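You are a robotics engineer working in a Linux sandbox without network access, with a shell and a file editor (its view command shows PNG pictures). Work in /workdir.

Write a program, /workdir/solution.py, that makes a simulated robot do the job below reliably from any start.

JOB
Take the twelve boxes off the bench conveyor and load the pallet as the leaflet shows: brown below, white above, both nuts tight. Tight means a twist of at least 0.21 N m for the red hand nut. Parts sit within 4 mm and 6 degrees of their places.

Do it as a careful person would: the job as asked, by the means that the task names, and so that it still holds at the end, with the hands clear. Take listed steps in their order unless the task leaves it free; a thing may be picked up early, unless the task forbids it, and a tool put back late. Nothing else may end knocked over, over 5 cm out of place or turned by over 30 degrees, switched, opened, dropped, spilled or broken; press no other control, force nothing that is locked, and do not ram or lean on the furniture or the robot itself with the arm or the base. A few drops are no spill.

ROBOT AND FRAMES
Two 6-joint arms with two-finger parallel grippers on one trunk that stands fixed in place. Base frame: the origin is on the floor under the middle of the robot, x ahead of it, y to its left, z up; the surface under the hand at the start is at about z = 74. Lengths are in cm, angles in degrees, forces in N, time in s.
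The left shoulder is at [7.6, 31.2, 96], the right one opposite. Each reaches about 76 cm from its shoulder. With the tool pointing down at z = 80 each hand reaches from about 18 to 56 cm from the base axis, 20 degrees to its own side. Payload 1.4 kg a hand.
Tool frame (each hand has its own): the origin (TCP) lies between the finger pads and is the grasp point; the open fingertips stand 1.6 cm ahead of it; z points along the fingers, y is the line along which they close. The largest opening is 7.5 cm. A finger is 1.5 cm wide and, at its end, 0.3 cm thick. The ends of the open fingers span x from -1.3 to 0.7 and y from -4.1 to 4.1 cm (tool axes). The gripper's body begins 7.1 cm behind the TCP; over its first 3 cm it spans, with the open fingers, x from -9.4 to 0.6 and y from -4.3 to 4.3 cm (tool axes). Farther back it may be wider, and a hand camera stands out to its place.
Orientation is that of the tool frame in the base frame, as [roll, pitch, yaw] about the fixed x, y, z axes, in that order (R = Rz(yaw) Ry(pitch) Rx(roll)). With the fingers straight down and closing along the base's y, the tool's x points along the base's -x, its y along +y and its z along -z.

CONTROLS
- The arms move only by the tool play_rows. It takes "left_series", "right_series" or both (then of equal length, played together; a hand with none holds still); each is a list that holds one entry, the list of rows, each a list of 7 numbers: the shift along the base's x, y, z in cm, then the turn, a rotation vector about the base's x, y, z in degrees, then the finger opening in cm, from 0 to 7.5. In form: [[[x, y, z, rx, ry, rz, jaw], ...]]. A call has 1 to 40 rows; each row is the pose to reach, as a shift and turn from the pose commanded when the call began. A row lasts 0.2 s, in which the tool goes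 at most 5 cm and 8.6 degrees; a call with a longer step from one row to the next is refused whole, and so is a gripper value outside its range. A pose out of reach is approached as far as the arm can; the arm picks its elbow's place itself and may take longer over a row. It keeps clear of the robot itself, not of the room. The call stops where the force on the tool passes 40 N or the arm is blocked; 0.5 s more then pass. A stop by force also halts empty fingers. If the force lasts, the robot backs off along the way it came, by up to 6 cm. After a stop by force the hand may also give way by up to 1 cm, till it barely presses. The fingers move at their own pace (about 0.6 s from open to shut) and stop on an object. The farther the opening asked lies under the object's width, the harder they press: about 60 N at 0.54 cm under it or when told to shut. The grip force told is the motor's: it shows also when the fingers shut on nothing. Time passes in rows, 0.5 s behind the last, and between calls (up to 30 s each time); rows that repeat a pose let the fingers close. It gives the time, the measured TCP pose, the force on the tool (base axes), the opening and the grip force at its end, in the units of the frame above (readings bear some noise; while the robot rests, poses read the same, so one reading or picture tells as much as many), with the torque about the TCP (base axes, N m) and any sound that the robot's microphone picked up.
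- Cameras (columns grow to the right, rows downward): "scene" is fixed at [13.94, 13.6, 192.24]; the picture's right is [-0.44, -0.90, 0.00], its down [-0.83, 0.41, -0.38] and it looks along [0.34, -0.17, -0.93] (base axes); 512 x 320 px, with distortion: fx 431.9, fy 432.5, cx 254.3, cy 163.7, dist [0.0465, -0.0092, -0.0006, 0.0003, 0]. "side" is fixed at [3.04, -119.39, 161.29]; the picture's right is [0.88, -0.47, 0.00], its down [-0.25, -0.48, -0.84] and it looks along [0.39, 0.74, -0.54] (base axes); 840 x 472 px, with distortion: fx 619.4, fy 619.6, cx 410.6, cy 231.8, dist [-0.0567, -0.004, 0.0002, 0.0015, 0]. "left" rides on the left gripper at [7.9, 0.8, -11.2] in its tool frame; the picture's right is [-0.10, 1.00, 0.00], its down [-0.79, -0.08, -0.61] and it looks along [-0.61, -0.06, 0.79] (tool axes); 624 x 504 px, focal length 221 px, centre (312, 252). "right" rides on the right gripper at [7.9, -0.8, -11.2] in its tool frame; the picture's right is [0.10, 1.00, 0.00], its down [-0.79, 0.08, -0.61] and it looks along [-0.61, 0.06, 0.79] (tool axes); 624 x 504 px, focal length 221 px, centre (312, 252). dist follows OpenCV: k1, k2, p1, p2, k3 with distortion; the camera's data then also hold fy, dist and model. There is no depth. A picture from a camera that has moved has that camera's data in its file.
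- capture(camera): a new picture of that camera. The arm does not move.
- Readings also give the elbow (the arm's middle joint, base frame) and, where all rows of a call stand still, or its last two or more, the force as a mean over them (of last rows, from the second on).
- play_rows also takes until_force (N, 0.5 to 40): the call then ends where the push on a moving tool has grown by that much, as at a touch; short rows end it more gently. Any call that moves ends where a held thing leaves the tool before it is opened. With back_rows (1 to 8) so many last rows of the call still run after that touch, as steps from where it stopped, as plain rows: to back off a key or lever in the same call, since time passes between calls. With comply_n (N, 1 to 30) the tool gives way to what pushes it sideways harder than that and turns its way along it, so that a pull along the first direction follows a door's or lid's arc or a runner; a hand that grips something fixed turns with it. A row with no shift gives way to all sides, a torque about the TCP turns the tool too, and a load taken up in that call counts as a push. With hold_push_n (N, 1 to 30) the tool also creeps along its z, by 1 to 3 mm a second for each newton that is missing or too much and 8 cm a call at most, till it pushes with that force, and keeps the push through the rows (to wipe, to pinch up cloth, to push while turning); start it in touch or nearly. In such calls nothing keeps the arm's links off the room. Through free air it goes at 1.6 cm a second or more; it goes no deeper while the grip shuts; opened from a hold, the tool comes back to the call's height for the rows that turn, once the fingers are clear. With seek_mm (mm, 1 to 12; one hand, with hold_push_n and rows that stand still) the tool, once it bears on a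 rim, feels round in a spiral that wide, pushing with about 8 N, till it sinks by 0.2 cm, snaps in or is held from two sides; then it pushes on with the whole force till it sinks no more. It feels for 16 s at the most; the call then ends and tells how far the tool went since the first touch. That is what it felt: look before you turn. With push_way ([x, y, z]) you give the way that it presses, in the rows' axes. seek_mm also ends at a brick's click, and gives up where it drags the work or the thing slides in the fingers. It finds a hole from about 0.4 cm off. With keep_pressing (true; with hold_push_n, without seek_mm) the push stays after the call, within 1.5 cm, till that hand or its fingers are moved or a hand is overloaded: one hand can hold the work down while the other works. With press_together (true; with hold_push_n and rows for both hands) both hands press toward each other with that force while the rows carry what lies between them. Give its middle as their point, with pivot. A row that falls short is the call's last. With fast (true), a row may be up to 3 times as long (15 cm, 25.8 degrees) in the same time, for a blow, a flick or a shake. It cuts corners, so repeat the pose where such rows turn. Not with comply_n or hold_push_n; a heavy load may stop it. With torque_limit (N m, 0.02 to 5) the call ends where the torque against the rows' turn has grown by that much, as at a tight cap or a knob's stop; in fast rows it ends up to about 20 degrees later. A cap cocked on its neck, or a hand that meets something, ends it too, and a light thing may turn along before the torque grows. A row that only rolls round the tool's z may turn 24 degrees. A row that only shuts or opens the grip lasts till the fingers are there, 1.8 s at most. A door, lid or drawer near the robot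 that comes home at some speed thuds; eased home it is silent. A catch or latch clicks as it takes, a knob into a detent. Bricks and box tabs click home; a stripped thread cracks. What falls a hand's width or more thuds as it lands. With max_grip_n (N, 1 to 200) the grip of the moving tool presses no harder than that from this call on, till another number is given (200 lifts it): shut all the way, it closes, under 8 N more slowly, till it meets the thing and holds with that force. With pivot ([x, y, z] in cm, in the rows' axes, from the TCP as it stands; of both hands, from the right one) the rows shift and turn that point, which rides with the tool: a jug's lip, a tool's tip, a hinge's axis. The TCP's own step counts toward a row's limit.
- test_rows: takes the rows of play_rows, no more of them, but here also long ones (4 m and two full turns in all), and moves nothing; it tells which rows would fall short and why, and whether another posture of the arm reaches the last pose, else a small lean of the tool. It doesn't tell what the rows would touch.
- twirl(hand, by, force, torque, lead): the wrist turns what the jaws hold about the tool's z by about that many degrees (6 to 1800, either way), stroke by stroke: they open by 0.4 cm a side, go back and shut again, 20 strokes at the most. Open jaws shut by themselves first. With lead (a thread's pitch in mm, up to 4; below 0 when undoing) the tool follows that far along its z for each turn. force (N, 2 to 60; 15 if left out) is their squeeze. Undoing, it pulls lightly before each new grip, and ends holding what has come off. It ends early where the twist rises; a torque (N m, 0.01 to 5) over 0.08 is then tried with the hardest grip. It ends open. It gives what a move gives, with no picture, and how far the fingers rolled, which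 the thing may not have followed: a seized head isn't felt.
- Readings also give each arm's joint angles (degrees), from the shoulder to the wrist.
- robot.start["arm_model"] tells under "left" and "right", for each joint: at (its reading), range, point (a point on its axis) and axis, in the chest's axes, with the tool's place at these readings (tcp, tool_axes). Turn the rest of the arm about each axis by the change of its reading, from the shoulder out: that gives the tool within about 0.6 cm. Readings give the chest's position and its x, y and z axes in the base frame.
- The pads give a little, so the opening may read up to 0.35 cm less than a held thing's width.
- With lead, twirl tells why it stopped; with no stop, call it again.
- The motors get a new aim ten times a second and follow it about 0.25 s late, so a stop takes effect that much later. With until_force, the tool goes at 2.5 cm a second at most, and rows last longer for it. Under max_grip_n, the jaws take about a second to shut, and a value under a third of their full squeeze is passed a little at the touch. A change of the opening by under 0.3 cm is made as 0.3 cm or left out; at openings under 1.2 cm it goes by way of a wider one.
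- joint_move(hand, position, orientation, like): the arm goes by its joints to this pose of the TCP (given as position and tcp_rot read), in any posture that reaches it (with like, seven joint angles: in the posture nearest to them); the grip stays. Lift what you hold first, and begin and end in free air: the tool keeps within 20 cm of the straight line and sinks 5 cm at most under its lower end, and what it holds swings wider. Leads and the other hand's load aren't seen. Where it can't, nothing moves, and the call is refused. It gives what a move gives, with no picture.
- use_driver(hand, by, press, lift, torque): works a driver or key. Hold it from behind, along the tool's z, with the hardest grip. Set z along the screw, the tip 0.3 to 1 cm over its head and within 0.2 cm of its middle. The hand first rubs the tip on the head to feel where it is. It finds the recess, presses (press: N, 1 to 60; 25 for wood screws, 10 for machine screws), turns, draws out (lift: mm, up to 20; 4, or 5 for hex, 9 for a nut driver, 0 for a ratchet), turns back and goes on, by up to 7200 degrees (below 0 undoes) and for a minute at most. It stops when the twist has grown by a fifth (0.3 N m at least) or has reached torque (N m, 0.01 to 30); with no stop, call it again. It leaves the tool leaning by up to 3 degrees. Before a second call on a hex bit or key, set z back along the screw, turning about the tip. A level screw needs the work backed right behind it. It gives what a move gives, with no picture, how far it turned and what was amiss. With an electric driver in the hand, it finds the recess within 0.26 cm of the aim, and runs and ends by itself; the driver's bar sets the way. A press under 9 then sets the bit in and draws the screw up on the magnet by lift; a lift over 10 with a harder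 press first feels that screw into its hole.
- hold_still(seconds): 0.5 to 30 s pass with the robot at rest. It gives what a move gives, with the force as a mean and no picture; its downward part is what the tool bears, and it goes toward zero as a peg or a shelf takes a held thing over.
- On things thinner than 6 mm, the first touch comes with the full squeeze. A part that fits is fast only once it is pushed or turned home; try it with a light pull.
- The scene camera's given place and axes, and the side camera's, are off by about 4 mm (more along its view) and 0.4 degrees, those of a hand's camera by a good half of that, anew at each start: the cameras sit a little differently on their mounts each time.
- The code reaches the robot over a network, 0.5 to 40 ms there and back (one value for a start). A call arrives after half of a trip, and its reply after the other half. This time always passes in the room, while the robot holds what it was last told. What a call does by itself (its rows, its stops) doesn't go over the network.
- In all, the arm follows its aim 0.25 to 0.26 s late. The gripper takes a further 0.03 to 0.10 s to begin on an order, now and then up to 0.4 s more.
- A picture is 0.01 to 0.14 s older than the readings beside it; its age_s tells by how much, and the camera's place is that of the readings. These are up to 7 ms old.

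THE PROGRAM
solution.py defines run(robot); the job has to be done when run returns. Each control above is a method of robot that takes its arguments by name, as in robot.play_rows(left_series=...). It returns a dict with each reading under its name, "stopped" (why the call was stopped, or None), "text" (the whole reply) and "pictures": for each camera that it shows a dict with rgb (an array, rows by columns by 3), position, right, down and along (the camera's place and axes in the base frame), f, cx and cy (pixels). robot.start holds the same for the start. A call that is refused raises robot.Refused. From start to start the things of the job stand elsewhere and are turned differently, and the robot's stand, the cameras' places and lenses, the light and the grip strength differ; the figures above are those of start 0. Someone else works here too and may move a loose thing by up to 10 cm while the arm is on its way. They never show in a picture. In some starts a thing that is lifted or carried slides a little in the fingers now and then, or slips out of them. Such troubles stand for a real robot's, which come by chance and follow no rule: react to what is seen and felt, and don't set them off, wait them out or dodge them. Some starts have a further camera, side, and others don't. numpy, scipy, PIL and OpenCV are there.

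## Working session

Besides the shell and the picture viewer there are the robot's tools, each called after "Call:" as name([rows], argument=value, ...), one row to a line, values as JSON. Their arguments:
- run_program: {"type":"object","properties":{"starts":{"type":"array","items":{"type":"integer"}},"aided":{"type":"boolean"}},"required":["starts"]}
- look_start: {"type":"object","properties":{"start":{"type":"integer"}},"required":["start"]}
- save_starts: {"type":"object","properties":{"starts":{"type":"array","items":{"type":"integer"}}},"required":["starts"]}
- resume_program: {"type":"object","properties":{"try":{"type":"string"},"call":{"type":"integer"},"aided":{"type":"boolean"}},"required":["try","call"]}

Start 0 reads:
time: 0.0
left_position: [24.43, 48.44, 100.19]
left_tcp_rot: [178.7, -0.2, -179.7]
left_wrist_force: [0.3, -0.2, 0.2]
left_torque: [0.06, 0.02, -0.01]
left_opening: 7.5
left_gripper_force: 0.1
left_joint angles: [-38.3, 4.2, 0.0, 95.3, 79.9, 91.1, -38.0]
left_elbow: [9.1, 32.39, 122.3]
right_position: [32.25, -8.56, 96.67]
right_tcp_rot: [179.6, 0.1, -179.9]
right_wrist_force: [0.6, 0.0, -0.2]
right_torque: [0.02, -0.01, 0.02]
right_opening: 7.5
right_gripper_force: 0.1
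right_joint angles: [34.8, 22.4, 0.0, 80.7, 76.6, 89.7, 34.7]
right_elbow: [15.9, -23.1, 120.39]
chest position: [0.02, 0.01, 96.0]
chest axes: [[1.0, 0.0, 0.0], [0.0, 1.0, 0.0], [0.0, 0.0, 1.0]]
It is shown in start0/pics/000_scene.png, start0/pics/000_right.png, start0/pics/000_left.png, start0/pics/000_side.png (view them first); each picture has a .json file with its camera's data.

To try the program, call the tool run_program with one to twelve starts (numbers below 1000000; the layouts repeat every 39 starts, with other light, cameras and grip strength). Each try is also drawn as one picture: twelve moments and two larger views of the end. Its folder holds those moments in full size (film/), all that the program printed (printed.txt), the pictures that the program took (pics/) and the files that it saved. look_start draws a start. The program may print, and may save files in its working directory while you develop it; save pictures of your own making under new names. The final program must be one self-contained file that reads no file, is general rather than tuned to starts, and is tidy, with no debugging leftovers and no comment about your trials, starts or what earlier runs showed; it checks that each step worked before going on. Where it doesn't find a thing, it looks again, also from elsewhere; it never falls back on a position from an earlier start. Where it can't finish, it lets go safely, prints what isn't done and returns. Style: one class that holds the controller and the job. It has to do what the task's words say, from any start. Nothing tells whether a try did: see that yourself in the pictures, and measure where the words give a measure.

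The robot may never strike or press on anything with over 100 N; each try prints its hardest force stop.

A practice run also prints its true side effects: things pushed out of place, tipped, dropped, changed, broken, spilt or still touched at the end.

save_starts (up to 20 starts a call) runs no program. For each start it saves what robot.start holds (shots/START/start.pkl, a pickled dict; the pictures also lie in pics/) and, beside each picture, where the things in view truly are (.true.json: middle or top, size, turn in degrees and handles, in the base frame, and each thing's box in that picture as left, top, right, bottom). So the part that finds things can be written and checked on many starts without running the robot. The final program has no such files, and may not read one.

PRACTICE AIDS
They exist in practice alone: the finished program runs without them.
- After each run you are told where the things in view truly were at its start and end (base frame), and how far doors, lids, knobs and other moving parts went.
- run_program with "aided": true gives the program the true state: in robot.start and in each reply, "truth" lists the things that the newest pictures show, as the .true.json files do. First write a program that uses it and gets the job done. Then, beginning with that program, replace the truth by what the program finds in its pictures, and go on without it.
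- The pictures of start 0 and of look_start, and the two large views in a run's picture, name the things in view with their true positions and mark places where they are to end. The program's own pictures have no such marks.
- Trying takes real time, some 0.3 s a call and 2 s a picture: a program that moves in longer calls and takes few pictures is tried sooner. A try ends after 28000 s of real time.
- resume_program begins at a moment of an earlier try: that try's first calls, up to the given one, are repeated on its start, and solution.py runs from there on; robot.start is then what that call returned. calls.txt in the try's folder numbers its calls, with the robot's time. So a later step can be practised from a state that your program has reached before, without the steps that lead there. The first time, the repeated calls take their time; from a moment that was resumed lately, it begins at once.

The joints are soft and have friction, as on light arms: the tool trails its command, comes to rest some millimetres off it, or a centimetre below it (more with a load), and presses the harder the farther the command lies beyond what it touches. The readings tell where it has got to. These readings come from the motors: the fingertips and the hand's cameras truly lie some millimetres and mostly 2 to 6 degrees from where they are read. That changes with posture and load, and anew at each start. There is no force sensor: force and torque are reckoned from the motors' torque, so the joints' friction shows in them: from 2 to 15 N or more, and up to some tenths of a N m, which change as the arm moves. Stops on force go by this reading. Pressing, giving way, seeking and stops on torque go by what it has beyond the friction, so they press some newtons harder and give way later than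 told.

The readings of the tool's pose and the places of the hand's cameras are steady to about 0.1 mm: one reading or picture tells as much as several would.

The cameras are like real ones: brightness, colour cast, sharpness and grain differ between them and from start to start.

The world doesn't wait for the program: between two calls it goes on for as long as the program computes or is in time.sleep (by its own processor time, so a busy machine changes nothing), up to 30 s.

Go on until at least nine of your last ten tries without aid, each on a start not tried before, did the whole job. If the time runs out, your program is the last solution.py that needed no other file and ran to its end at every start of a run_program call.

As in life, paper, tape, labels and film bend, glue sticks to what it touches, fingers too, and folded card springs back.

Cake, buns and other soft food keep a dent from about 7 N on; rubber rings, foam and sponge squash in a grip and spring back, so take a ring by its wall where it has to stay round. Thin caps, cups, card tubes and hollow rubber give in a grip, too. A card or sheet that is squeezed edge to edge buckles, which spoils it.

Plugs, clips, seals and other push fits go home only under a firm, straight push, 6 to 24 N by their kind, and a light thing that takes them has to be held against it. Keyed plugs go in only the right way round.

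```bash
cd /workdir; ls -laR . | head -50; cat start0/pics/*.json; nproc; free -g; python3 -V
```

```text
.:
total 16
drwxr-xr-x  4 agent agent 4096 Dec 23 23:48 .
drwxr-xr-x 22 root  root  4096 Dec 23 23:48 ..
drwxr-xr-x  2 agent agent 4096 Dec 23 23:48 pics
drwxr-xr-x  3 agent agent 4096 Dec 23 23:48 start0

./pics:
total 8
drwxr-xr-x 2 agent agent 4096 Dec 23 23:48 .
drwxr-xr-x 4 agent agent 4096 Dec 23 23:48 ..

./start0:
total 12
drwxr-xr-x 3 agent agent 4096 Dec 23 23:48 .
drwxr-xr-x 4 agent agent 4096 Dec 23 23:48 ..
drwxr-xr-x 2 agent agent 4096 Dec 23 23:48 pics

./start0/pics:
total 1584
drwxr-xr-x 2 agent agent   4096 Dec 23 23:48 .
drwxr-xr-x 3 agent agent   4096 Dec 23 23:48 ..
-rw-r--r-- 1 agent agent    194 Jan  1  1970 000_left.json
-rw-r--r-- 1 agent agent 361946 Jan  1  1970 000_left.png
-rw-r--r-- 1 agent agent    196 Jan  1  1970 000_right.json
-rw-r--r-- 1 agent agent 489581 Jan  1  1970 000_right.png
-rw-r--r-- 1 agent agent    273 Jan  1  1970 000_scene.json
-rw-r--r-- 1 agent agent 257845 Jan  1  1970 000_scene.png
-rw-r--r-- 1 agent agent    275 Jan  1  1970 000_side.json
-rw-r--r-- 1 agent agent 479944 Jan  1  1970 000_side.png
{"position": [16.54, 48.93, 111.42], "right": [0.0941, 0.9952, 0.0235], "down": [0.79, -0.089, 0.6066], "along": [0.6059, -0.0385, -0.7947], "f": 220.7, "cx": 312.0, "cy": 252.0, "age_s": 0.021}{"position": [24.27, -9.54, 107.84], "right": [-0.0979, 0.9952, 0.0084], "down": [0.7865, 0.0722, 0.6134], "along": [0.6097, 0.0667, -0.7898], "f": 220.7, "cx": 312.0, "cy": 252.0, "age_s": 0.024}{"position": [13.94, 13.6, 192.24], "right": [-0.4391, -0.8984, 0.0], "down": [-0.8326, 0.407, -0.3756], "along": [0.3375, -0.165, -0.9268], "f": 431.9, "cx": 254.3, "cy": 163.7, "fy": 432.5, "dist": [0.0465, -0.0092, -0.0006, 0.0003, 0],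 "model": "radial", "age_s": 0.021}{"position": [3.04, -119.39, 161.29], "right": [0.8849, -0.4659, 0.0], "down": [-0.2523, -0.4793, -0.8406], "along": [0.3916, 0.7438, -0.5416], "f": 619.4, "cx": 410.6, "cy": 231.8, "fy": 619.6, "dist": [-0.0567, -0.004, 0.0002, 0.0015, 0], "model": "radial", "age_s": 0.049}2
               total        used        free      shared  buff/cache   available
Mem:               3           0           3           0           0           3
Swap:              0           0           0
Python 3.13.15
```

View /workdir/start0/pics/000_scene.png

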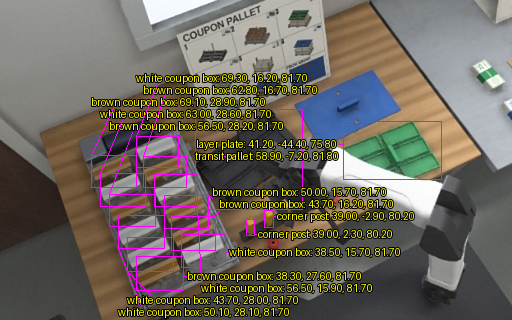

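View /workdir/start0/pics/000_side.png

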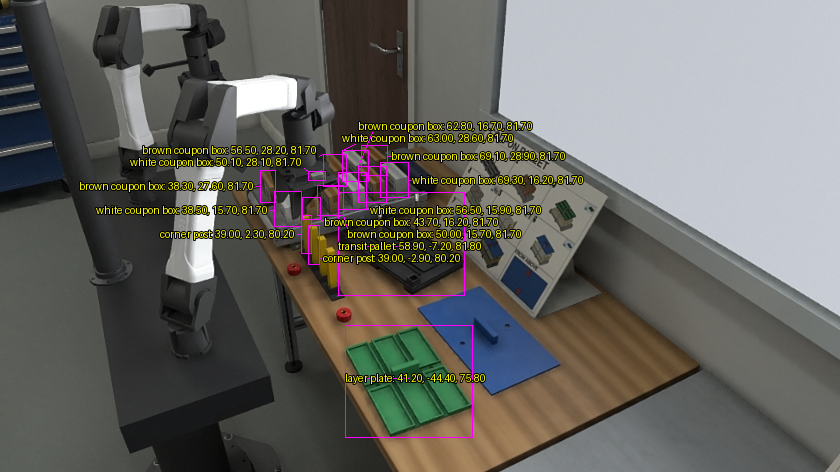

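View /workdir/start0/pics/000_right.png

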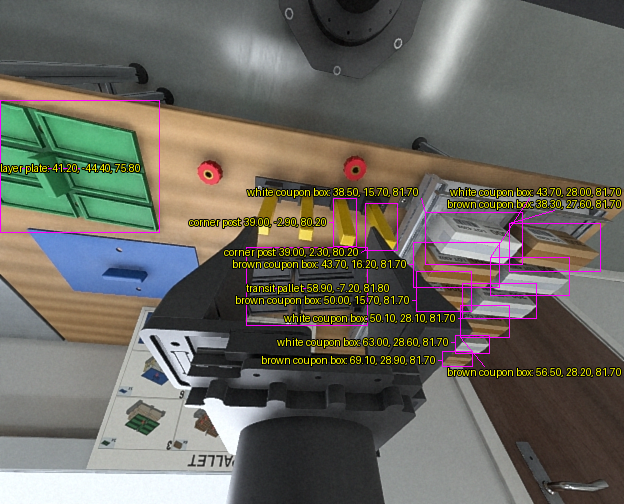

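View /workdir/start0/pics/000_left.png

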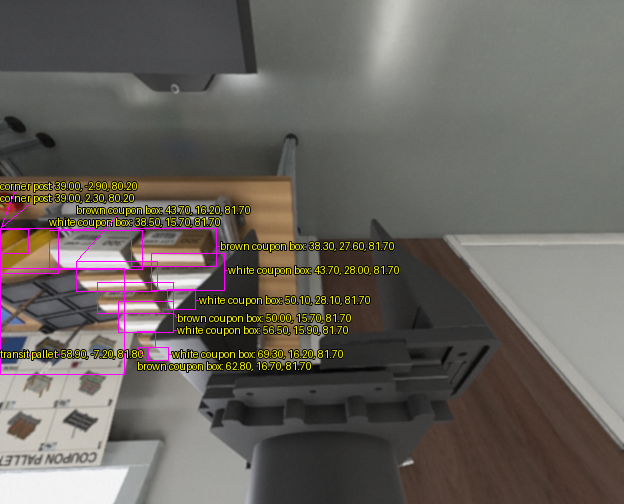

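Call:
save_starts(starts=[0,1,2,3,4,5,6,7,8,9,10,11,12,13,14,15,16,17,18,19])

```text
shots/0: start.pkl, pics/000_scene.true.json, pics/000_right.true.json, pics/000_left.true.json, pics/000_side.true.json
shots/1: start.pkl, pics/000_scene.true.json, pics/000_right.true.json, pics/000_left.true.json, pics/000_side.true.json
shots/2: start.pkl, pics/000_scene.true.json, pics/000_right.true.json, pics/000_left.true.json, pics/000_side.true.json
shots/3: start.pkl, pics/000_scene.true.json, pics/000_right.true.json, pics/000_left.true.json, pics/000_side.true.json
shots/4: start.pkl, pics/000_scene.true.json, pics/000_right.true.json, pics/000_left.true.json, pics/000_side.true.json
shots/5: start.pkl, pics/000_scene.true.json, pics/000_right.true.json, pics/000_left.true.json, pics/000_side.true.json
shots/6: start.pkl, pics/000_scene.true.json, pics/000_right.true.json, pics/000_left.true.json, pics/000_side.true.json
shots/7: start.pkl, pics/000_scene.true.json, pics/000_right.true.json, pics/000_left.true.json, pics/000_side.true.json
shots/8: start.pkl, pics/000_scene.true.json, pics/000_right.true.json, pics/000_left.true.json, pics/000_side.true.json
shots/9: start.pkl, pics/000_scene.true.json, pics/000_right.true.json, pics/000_left.true.json, pics/000_side.true.json
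shots/10: start.pkl, pics/000_scene.true.json, pics/000_right.true.json, pics/000_left.true.json, pics/000_side.true.json
shots/11: start.pkl, pics/000_scene.true.json, pics/000_right.true.json, pics/000_left.true.json, pics/000_side.true.json
shots/12: start.pkl, pics/000_scene.true.json, pics/000_right.true.json, pics/000_left.true.json, pics/000_side.true.json
shots/13: start.pkl, pics/000_scene.true.json, pics/000_right.true.json, pics/000_left.true.json, pics/000_side.true.json
shots/14: start.pkl, pics/000_scene.true.json, pics/000_right.true.json, pics/000_left.true.json, pics/000_side.true.json
shots/15: start.pkl, pics/000_scene.true.json, pics/000_right.true.json, pics/000_left.true.json, pics/000_side.true.json
shots/16: start.pkl, pics/000_scene.true.json, pics/000_right.true.json, pics/000_left.true.json, pics/000_side.true.json
shots/17: start.pkl, pics/000_scene.true.json, pics/000_right.true.json, pics/000_left.true.json, pics/000_side.true.json
shots/18: start.pkl, pics/000_scene.true.json, pics/000_right.true.json, pics/000_left.true.json, pics/000_side.true.json
shots/19: start.pkl, pics/000_scene.true.json, pics/000_right.true.json, pics/000_left.true.json, pics/000_side.true.json
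```

Call:
save_starts(starts=[20,21,22,23,24,25,26,27,28,29,30,31,32,33,34,35,36,37,38])

```text
shots/20: start.pkl, pics/000_scene.true.json, pics/000_right.true.json, pics/000_left.true.json, pics/000_side.true.json
shots/21: start.pkl, pics/000_scene.true.json, pics/000_right.true.json, pics/000_left.true.json, pics/000_side.true.json
shots/22: start.pkl, pics/000_scene.true.json, pics/000_right.true.json, pics/000_left.true.json, pics/000_side.true.json
shots/23: start.pkl, pics/000_scene.true.json, pics/000_right.true.json, pics/000_left.true.json, pics/000_side.true.json
shots/24: start.pkl, pics/000_scene.true.json, pics/000_right.true.json, pics/000_left.true.json, pics/000_side.true.json
shots/25: start.pkl, pics/000_scene.true.json, pics/000_right.true.json, pics/000_left.true.json, pics/000_side.true.json
shots/26: start.pkl, pics/000_scene.true.json, pics/000_right.true.json, pics/000_left.true.json, pics/000_side.true.json
shots/27: start.pkl, pics/000_scene.true.json, pics/000_right.true.json, pics/000_left.true.json, pics/000_side.true.json
shots/28: start.pkl, pics/000_scene.true.json, pics/000_right.true.json, pics/000_left.true.json, pics/000_side.true.json
shots/29: start.pkl, pics/000_scene.true.json, pics/000_right.true.json, pics/000_left.true.json, pics/000_side.true.json
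shots/30: start.pkl, pics/000_scene.true.json, pics/000_right.true.json, pics/000_left.true.json, pics/000_side.true.json
shots/31: start.pkl, pics/000_scene.true.json, pics/000_right.true.json, pics/000_left.true.json, pics/000_side.true.json
shots/32: start.pkl, pics/000_scene.true.json, pics/000_right.true.json, pics/000_left.true.json, pics/000_side.true.json
shots/33: start.pkl, pics/000_scene.true.json, pics/000_right.true.json, pics/000_left.true.json, pics/000_side.true.json
shots/34: start.pkl, pics/000_scene.true.json, pics/000_right.true.json, pics/000_left.true.json, pics/000_side.true.json
shots/35: start.pkl, pics/000_scene.true.json, pics/000_right.true.json, pics/000_left.true.json, pics/000_side.true.json
shots/36: start.pkl, pics/000_scene.true.json, pics/000_right.true.json, pics/000_left.true.json, pics/000_side.true.json
shots/37: start.pkl, pics/000_scene.true.json, pics/000_right.true.json, pics/000_left.true.json, pics/000_side.true.json
shots/38: start.pkl, pics/000_scene.true.json, pics/000_right.true.json, pics/000_left.true.json, pics/000_side.true.json
```

```bash
cd /workdir; ls shots/0/pics; python3 -c "
import json,pickle
for c in ['scene','side','right','left']:
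    d=json.load(open(f'shots/0/pics/000_{c}.true.json'))
    print(c, type(d))
    if isinstance(d,dict):
        for k,v in d.items():
            if isinstance(v,list):
                print(k)
                for x in v: print('  ',x)
            else: print(k,v)
    else:
        for x in d: print('  ',x)
    if c=='side': break
s=pickle.load(open('shots/0/start.pkl','rb'))
for k,v in s.items():
    if k=='pictures':
        for c,p in v.items(): print(c,{a:(b if a!='rgb' else b.shape) for a,b in p.items()})
    else: print(k,repr(v))
"
```

```text
000_left.json
000_left.png
000_left.true.json
000_right.json
000_right.png
000_right.true.json
000_scene.json
000_scene.png
000_scene.true.json
000_side.json
000_side.png
000_side.true.json
scene <class 'dict'>
time_s 0.0
things
   {'name': 'transit pallet', 'centre': [58.9, -7.2, 81.8], 'size': [28.4, 16.4, 15.6], 'yaw': -77.0, 'tilt': 0, 'foot_top_z': [74.0, 89.5], 'box': [195, 109, 302, 209]}
   {'name': 'brown coupon box', 'centre': [38.3, 27.6, 81.7], 'size': [10.0, 3.6, 5.4], 'yaw': -92.0, 'tilt': 0, 'foot_top_z': [79.0, 84.4], 'box': [136, 256, 183, 290]}
   {'name': 'white coupon box', 'centre': [43.7, 28.0, 81.7], 'size': [10.0, 3.6, 5.4], 'yaw': -89.0, 'tilt': 0, 'foot_top_z': [79.0, 84.4], 'box': [127, 237, 173, 271]}
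   {'name': 'white coupon box', 'centre': [50.1, 28.1, 81.7], 'size': [10.0, 3.6, 5.4], 'yaw': -89.0, 'tilt': 0, 'foot_top_z': [79.0, 84.4], 'box': [118, 215, 164, 248]}
   {'name': 'brown coupon box', 'centre': [56.5, 28.2, 81.7], 'size': [10.0, 3.6, 5.4], 'yaw': -91.0, 'tilt': 0, 'foot_top_z': [79.0, 84.4], 'box': [109, 194, 155, 226]}
   {'name': 'white coupon box', 'centre': [63.0, 28.6, 81.7], 'size': [10.0, 3.6, 5.4], 'yaw': -90.0, 'tilt': 0, 'foot_top_z': [79.0, 84.4], 'box': [100, 173, 145, 206]}
   {'name': 'brown coupon box', 'centre': [69.1, 28.9, 81.7], 'size': [10.0, 3.6, 5.4], 'yaw': -90.0, 'tilt': 0, 'foot_top_z': [79.0, 84.4], 'box': [91, 155, 136, 187]}
   {'name': 'white coupon box', 'centre': [38.5, 15.7, 81.7], 'size': [10.0, 3.6, 5.4], 'yaw': 88.0, 'tilt': 0, 'foot_top_z': [79.0, 84.4], 'box': [181, 234, 225, 267]}
   {'name': 'brown coupon box', 'centre': [43.7, 16.2, 81.7], 'size': [10.0, 3.6, 5.4], 'yaw': -89.0, 'tilt': 0, 'foot_top_z': [79.0, 84.4], 'box': [171, 216, 215, 250]}
   {'name': 'brown coupon box', 'centre': [50.0, 15.7, 81.7], 'size': [10.0, 3.6, 5.4], 'yaw': -90.0, 'tilt': 0, 'foot_top_z': [79.0, 84.4], 'box': [164, 195, 208, 228]}
   {'name': 'white coupon box', 'centre': [56.5, 15.9, 81.7], 'size': [10.0, 3.6, 5.4], 'yaw': -90.0, 'tilt': 0, 'foot_top_z': [79.0, 84.4], 'box': [154, 174, 197, 206]}
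   {'name': 'brown coupon box', 'centre': [62.8, 16.7, 81.7], 'size': [10.0, 3.6, 5.4], 'yaw': -92.0, 'tilt': 0, 'foot_top_z': [79.0, 84.4], 'box': [143, 156, 186, 187]}
   {'name': 'white coupon box', 'centre': [69.3, 16.2, 81.7], 'size': [10.0, 3.6, 5.4], 'yaw': -91.0, 'tilt': 0, 'foot_top_z': [79.0, 84.4], 'box': [136, 136, 178, 167]}
   {'name': 'layer plate', 'centre': [41.2, -44.4, 75.8], 'size': [23.4, 16.0, 3.6], 'yaw': -93.0, 'tilt': 0, 'foot_top_z': [74.0, 77.6], 'box': [343, 121, 441, 179]}
   {'name': 'corner post', 'centre': [39.0, 2.3, 80.2], 'size': [1.6, 1.6, 11.3], 'yaw': -90.0, 'tilt': 0, 'foot_top_z': [74.5, 85.8], 'box': [246, 219, 254, 235]}
   {'name': 'corner post', 'centre': [39.0, -2.9, 80.2], 'size': [1.6, 1.6, 11.3], 'yaw': -90.0, 'tilt': 0, 'foot_top_z': [74.5, 85.8], 'box': [264, 210, 273, 227]}
side <class 'dict'>
time_s 0.0
things
   {'name': 'transit pallet', 'centre': [58.9, -7.2, 81.8], 'size': [28.4, 16.4, 15.6], 'yaw': -77.0, 'tilt': 0, 'foot_top_z': [74.0, 89.5], 'box': [338, 192, 464, 295]}
   {'name': 'brown coupon box', 'centre': [38.3, 27.6, 81.7], 'size': [10.0, 3.6, 5.4], 'yaw': -92.0, 'tilt': 0, 'foot_top_z': [79.0, 84.4], 'box': [260, 170, 275, 202]}
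   {'name': 'white coupon box', 'centre': [43.7, 28.0, 81.7], 'size': [10.0, 3.6, 5.4], 'yaw': -89.0, 'tilt': 0, 'foot_top_z': [79.0, 84.4]}
   {'name': 'white coupon box', 'centre': [50.1, 28.1, 81.7], 'size': [10.0, 3.6, 5.4], 'yaw': -89.0, 'tilt': 0, 'foot_top_z': [79.0, 84.4], 'box': [308, 171, 325, 180]}
   {'name': 'brown coupon box', 'centre': [56.5, 28.2, 81.7], 'size': [10.0, 3.6, 5.4], 'yaw': -91.0, 'tilt': 0, 'foot_top_z': [79.0, 84.4], 'box': [323, 154, 346, 186]}
   {'name': 'white coupon box', 'centre': [63.0, 28.6, 81.7], 'size': [10.0, 3.6, 5.4], 'yaw': -90.0, 'tilt': 0, 'foot_top_z': [79.0, 84.4], 'box': [342, 150, 368, 181]}
   {'name': 'brown coupon box', 'centre': [69.1, 28.9, 81.7], 'size': [10.0, 3.6, 5.4], 'yaw': -90.0, 'tilt': 0, 'foot_top_z': [79.0, 84.4], 'box': [361, 145, 387, 175]}
   {'name': 'white coupon box', 'centre': [38.5, 15.7, 81.7], 'size': [10.0, 3.6, 5.4], 'yaw': 88.0, 'tilt': 0, 'foot_top_z': [79.0, 84.4], 'box': [274, 191, 301, 226]}
   {'name': 'brown coupon box', 'centre': [43.7, 16.2, 81.7], 'size': [10.0, 3.6, 5.4], 'yaw': -89.0, 'tilt': 0, 'foot_top_z': [79.0, 84.4], 'box': [302, 197, 320, 219]}
   {'name': 'brown coupon box', 'centre': [50.0, 15.7, 81.7], 'size': [10.0, 3.6, 5.4], 'yaw': -90.0, 'tilt': 0, 'foot_top_z': [79.0, 84.4], 'box': [317, 185, 343, 215]}
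   {'name': 'white coupon box', 'centre': [56.5, 15.9, 81.7], 'size': [10.0, 3.6, 5.4], 'yaw': -90.0, 'tilt': 0, 'foot_top_z': [79.0, 84.4], 'box': [338, 172, 366, 209]}
   {'name': 'brown coupon box', 'centre': [62.8, 16.7, 81.7], 'size': [10.0, 3.6, 5.4], 'yaw': -92.0, 'tilt': 0, 'foot_top_z': [79.0, 84.4], 'box': [358, 166, 386, 202]}
   {'name': 'white coupon box', 'centre': [69.3, 16.2, 81.7], 'size': [10.0, 3.6, 5.4], 'yaw': -91.0, 'tilt': 0, 'foot_top_z': [79.0, 84.4], 'box': [380, 162, 408, 197]}
   {'name': 'layer plate', 'centre': [41.2, -44.4, 75.8], 'size': [23.4, 16.0, 3.6], 'yaw': -93.0, 'tilt': 0, 'foot_top_z': [74.0, 77.6], 'box': [345, 325, 472, 437]}
   {'name': 'corner post', 'centre': [39.0, 2.3, 80.2], 'size': [1.6, 1.6, 11.3], 'yaw': -90.0, 'tilt': 0, 'foot_top_z': [74.5, 85.8], 'box': [301, 215, 311, 253]}
   {'name': 'corner post', 'centre': [39.0, -2.9, 80.2], 'size': [1.6, 1.6, 11.3], 'yaw': -90.0, 'tilt': 0, 'foot_top_z': [74.5, 85.8], 'box': [308, 225, 319, 264]}
stopped None
text 'time: 0.0\nleft_position: [24.43, 48.44, 100.19]\nleft_tcp_rot: [178.7, -0.2, -179.7]\nleft_wrist_force: [0.3, -0.2, 0.2]\nleft_torque: [0.06, 0.02, -0.01]\nleft_opening: 7.5\nleft_gripper_force: 0.1\nleft_joint angles: [-38.3, 4.2, 0.0, 95.3, 79.9, 91.1, -38.0]\nleft_elbow: [9.1, 32.39, 122.3]\nright_position: [32.25, -8.56, 96.67]\nright_tcp_rot: [179.6, 0.1, -179.9]\nright_wrist_force: [0.6, 0.0, -0.2]\nright_torque: [0.02, -0.01, 0.02]\nright_opening: 7.5\nright_gripper_force: 0.1\nright_joint angles: [34.8, 22.4, 0.0, 80.7, 76.6, 89.7, 34.7]\nright_elbow: [15.9, -23.1, 120.39]\nchest position: [0.02, 0.01, 96.0]\nchest axes: [[1.0, 0.0, 0.0], [0.0, 1.0, 0.0], [0.0, 0.0, 1.0]]'
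time 0.0
left_position [24.43, 48.44, 100.19]
left_tcp_rot [178.7, -0.2, -179.7]
left_wrist_force [0.3, -0.2, 0.2]
left_torque [0.06, 0.02, -0.01]
left_opening 7.5
left_gripper_force 0.1
left_joint angles [-38.3, 4.2, 0.0, 95.3, 79.9, 91.1, -38.0]
left_elbow [9.1, 32.39, 122.3]
right_position [32.25, -8.56, 96.67]
right_tcp_rot [179.6, 0.1, -179.9]
right_wrist_force [0.6, 0.0, -0.2]
right_torque [0.02, -0.01, 0.02]
right_opening 7.5
right_gripper_force 0.1
right_joint angles [34.8, 22.4, 0.0, 80.7, 76.6, 89.7, 34.7]
right_elbow [15.9, -23.1, 120.39]
chest position [0.02, 0.01, 96.0]
chest axes [[1.0, 0.0, 0.0], [0.0, 1.0, 0.0], [0.0, 0.0, 1.0]]
scene {'position': array([ 13.94,  13.6 , 192.24]), 'right': array([-0.4391, -0.8984,  0.    ]), 'down': array([-0.8326,  0.407 , -0.3756]), 'along': array([ 0.3375, -0.165 , -0.9268]), 'f': 431.9, 'cx': 254.3, 'cy': 163.7, 'fy': 432.5, 'dist': array([ 0.0465, -0.0092, -0.0006,  0.0003,  0.    ]), 'model': 'radial', 'age_s': 0.021, 'rgb': (320, 512, 3)}
right {'position': array([ 24.27,  -9.54, 107.84]), 'right': array([-0.0979,  0.9952,  0.0084]), 'down': array([0.7865, 0.0722, 0.6134]), 'along': array([ 0.6097,  0.0667, -0.7898]), 'f': 220.7, 'cx': 312.0, 'cy': 252.0, 'age_s': 0.024, 'rgb': (504, 624, 3)}
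left {'position': array([ 16.54,  48.93, 111.42]), 'right': array([0.0941, 0.9952, 0.0235]), 'down': array([ 0.79  , -0.089 ,  0.6066]), 'along': array([ 0.6059, -0.0385, -0.7947]), 'f': 220.7, 'cx': 312.0, 'cy': 252.0, 'age_s': 0.021, 'rgb': (504, 624, 3)}
side {'position': array([   3.04, -119.39,  161.29]), 'right': array([ 0.8849, -0.4659,  0.    ]), 'down': array([-0.2523, -0.4793, -0.8406]), 'along': array([ 0.3916,  0.7438, -0.5416]), 'f': 619.4, 'cx': 410.6, 'cy': 231.8, 'fy': 619.6, 'dist': array([-0.0567, -0.004 ,  0.0002,  0.0015,  0.    ]), 'model': 'radial', 'age_s': 0.049, 'rgb': (472, 840, 3)}
arm_model {'left': {'at': [-38.3, 4.23, 0.0, 95.28, 79.89, 91.14, -38.04], 'range': [[-148.0, 173.0], [-88.0, 118.0], [0.0, 0.0], [2.0, 175.0], [-88.0, 88.0], [2.0, 178.0], [-118.0, 118.0]], 'point': [[6.0, 30.0, -4.09], [7.57, 31.24, 0.0], [7.57, 31.24, 0.0], [9.1, 32.45, 26.33], [28.84, 48.04, 28.2], [32.0, 50.54, 20.84], [28.88, 48.16, 17.27]], 'axis': [[0.0, 0.0, -1.0], [-0.6198, 0.7847, 0.0], [0.0, 0.0, 0.0], [-0.6198, 0.7847, 0.0], [-0.6198, 0.7847, 0.0], [0.7847, 0.6198, 0.0104], [0.0042, -0.022, 0.9998]], 'slides': [False, False, False, False, False, False, False], 'tcp': [24.43, 48.43, 4.19], 'tool_axes': [[-1.0, -0.0047, 0.0041], [-0.0046, 0.9997, 0.022], [-0.0042, 0.022, -0.9998]]}, 'right': {'at': [34.83, 22.43, 0.0, 80.68, 76.63, 89.71, 34.74], 'range': [[-148.0, 173.0], [-88.0, 118.0], [0.0, 0.0], [2.0, 175.0], [-88.0, 88.0], [2.0, 178.0], [-118.0, 118.0]], 'point': [[6.0, -30.0, -4.09], [7.64, -28.86, 0.0], [7.64, -28.86, 0.0], [15.91, -23.1, 24.4], [36.61, -8.7, 24.69], [39.89, -6.42, 17.31], [36.65, -8.66, 13.76]], 'axis': [[0.0, 0.0, 1.0], [-0.5711, 0.8209, 0.0], [0.0, 0.0, 0.0], [-0.5711, 0.8209, 0.0], [-0.5711, 0.8209, 0.0], [-0.8209, -0.5711, -0.0046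], [0.0009, 0.0068, -1.0]], 'slides': [False, False, False, False, False, False, False], 'tcp': [32.26, -8.57, 0.66], 'tool_axes': [[-1.0, -0.0015, -0.0009], [-0.0015, 1.0, 0.0068], [0.0009, 0.0068, -1.0]]}}
```

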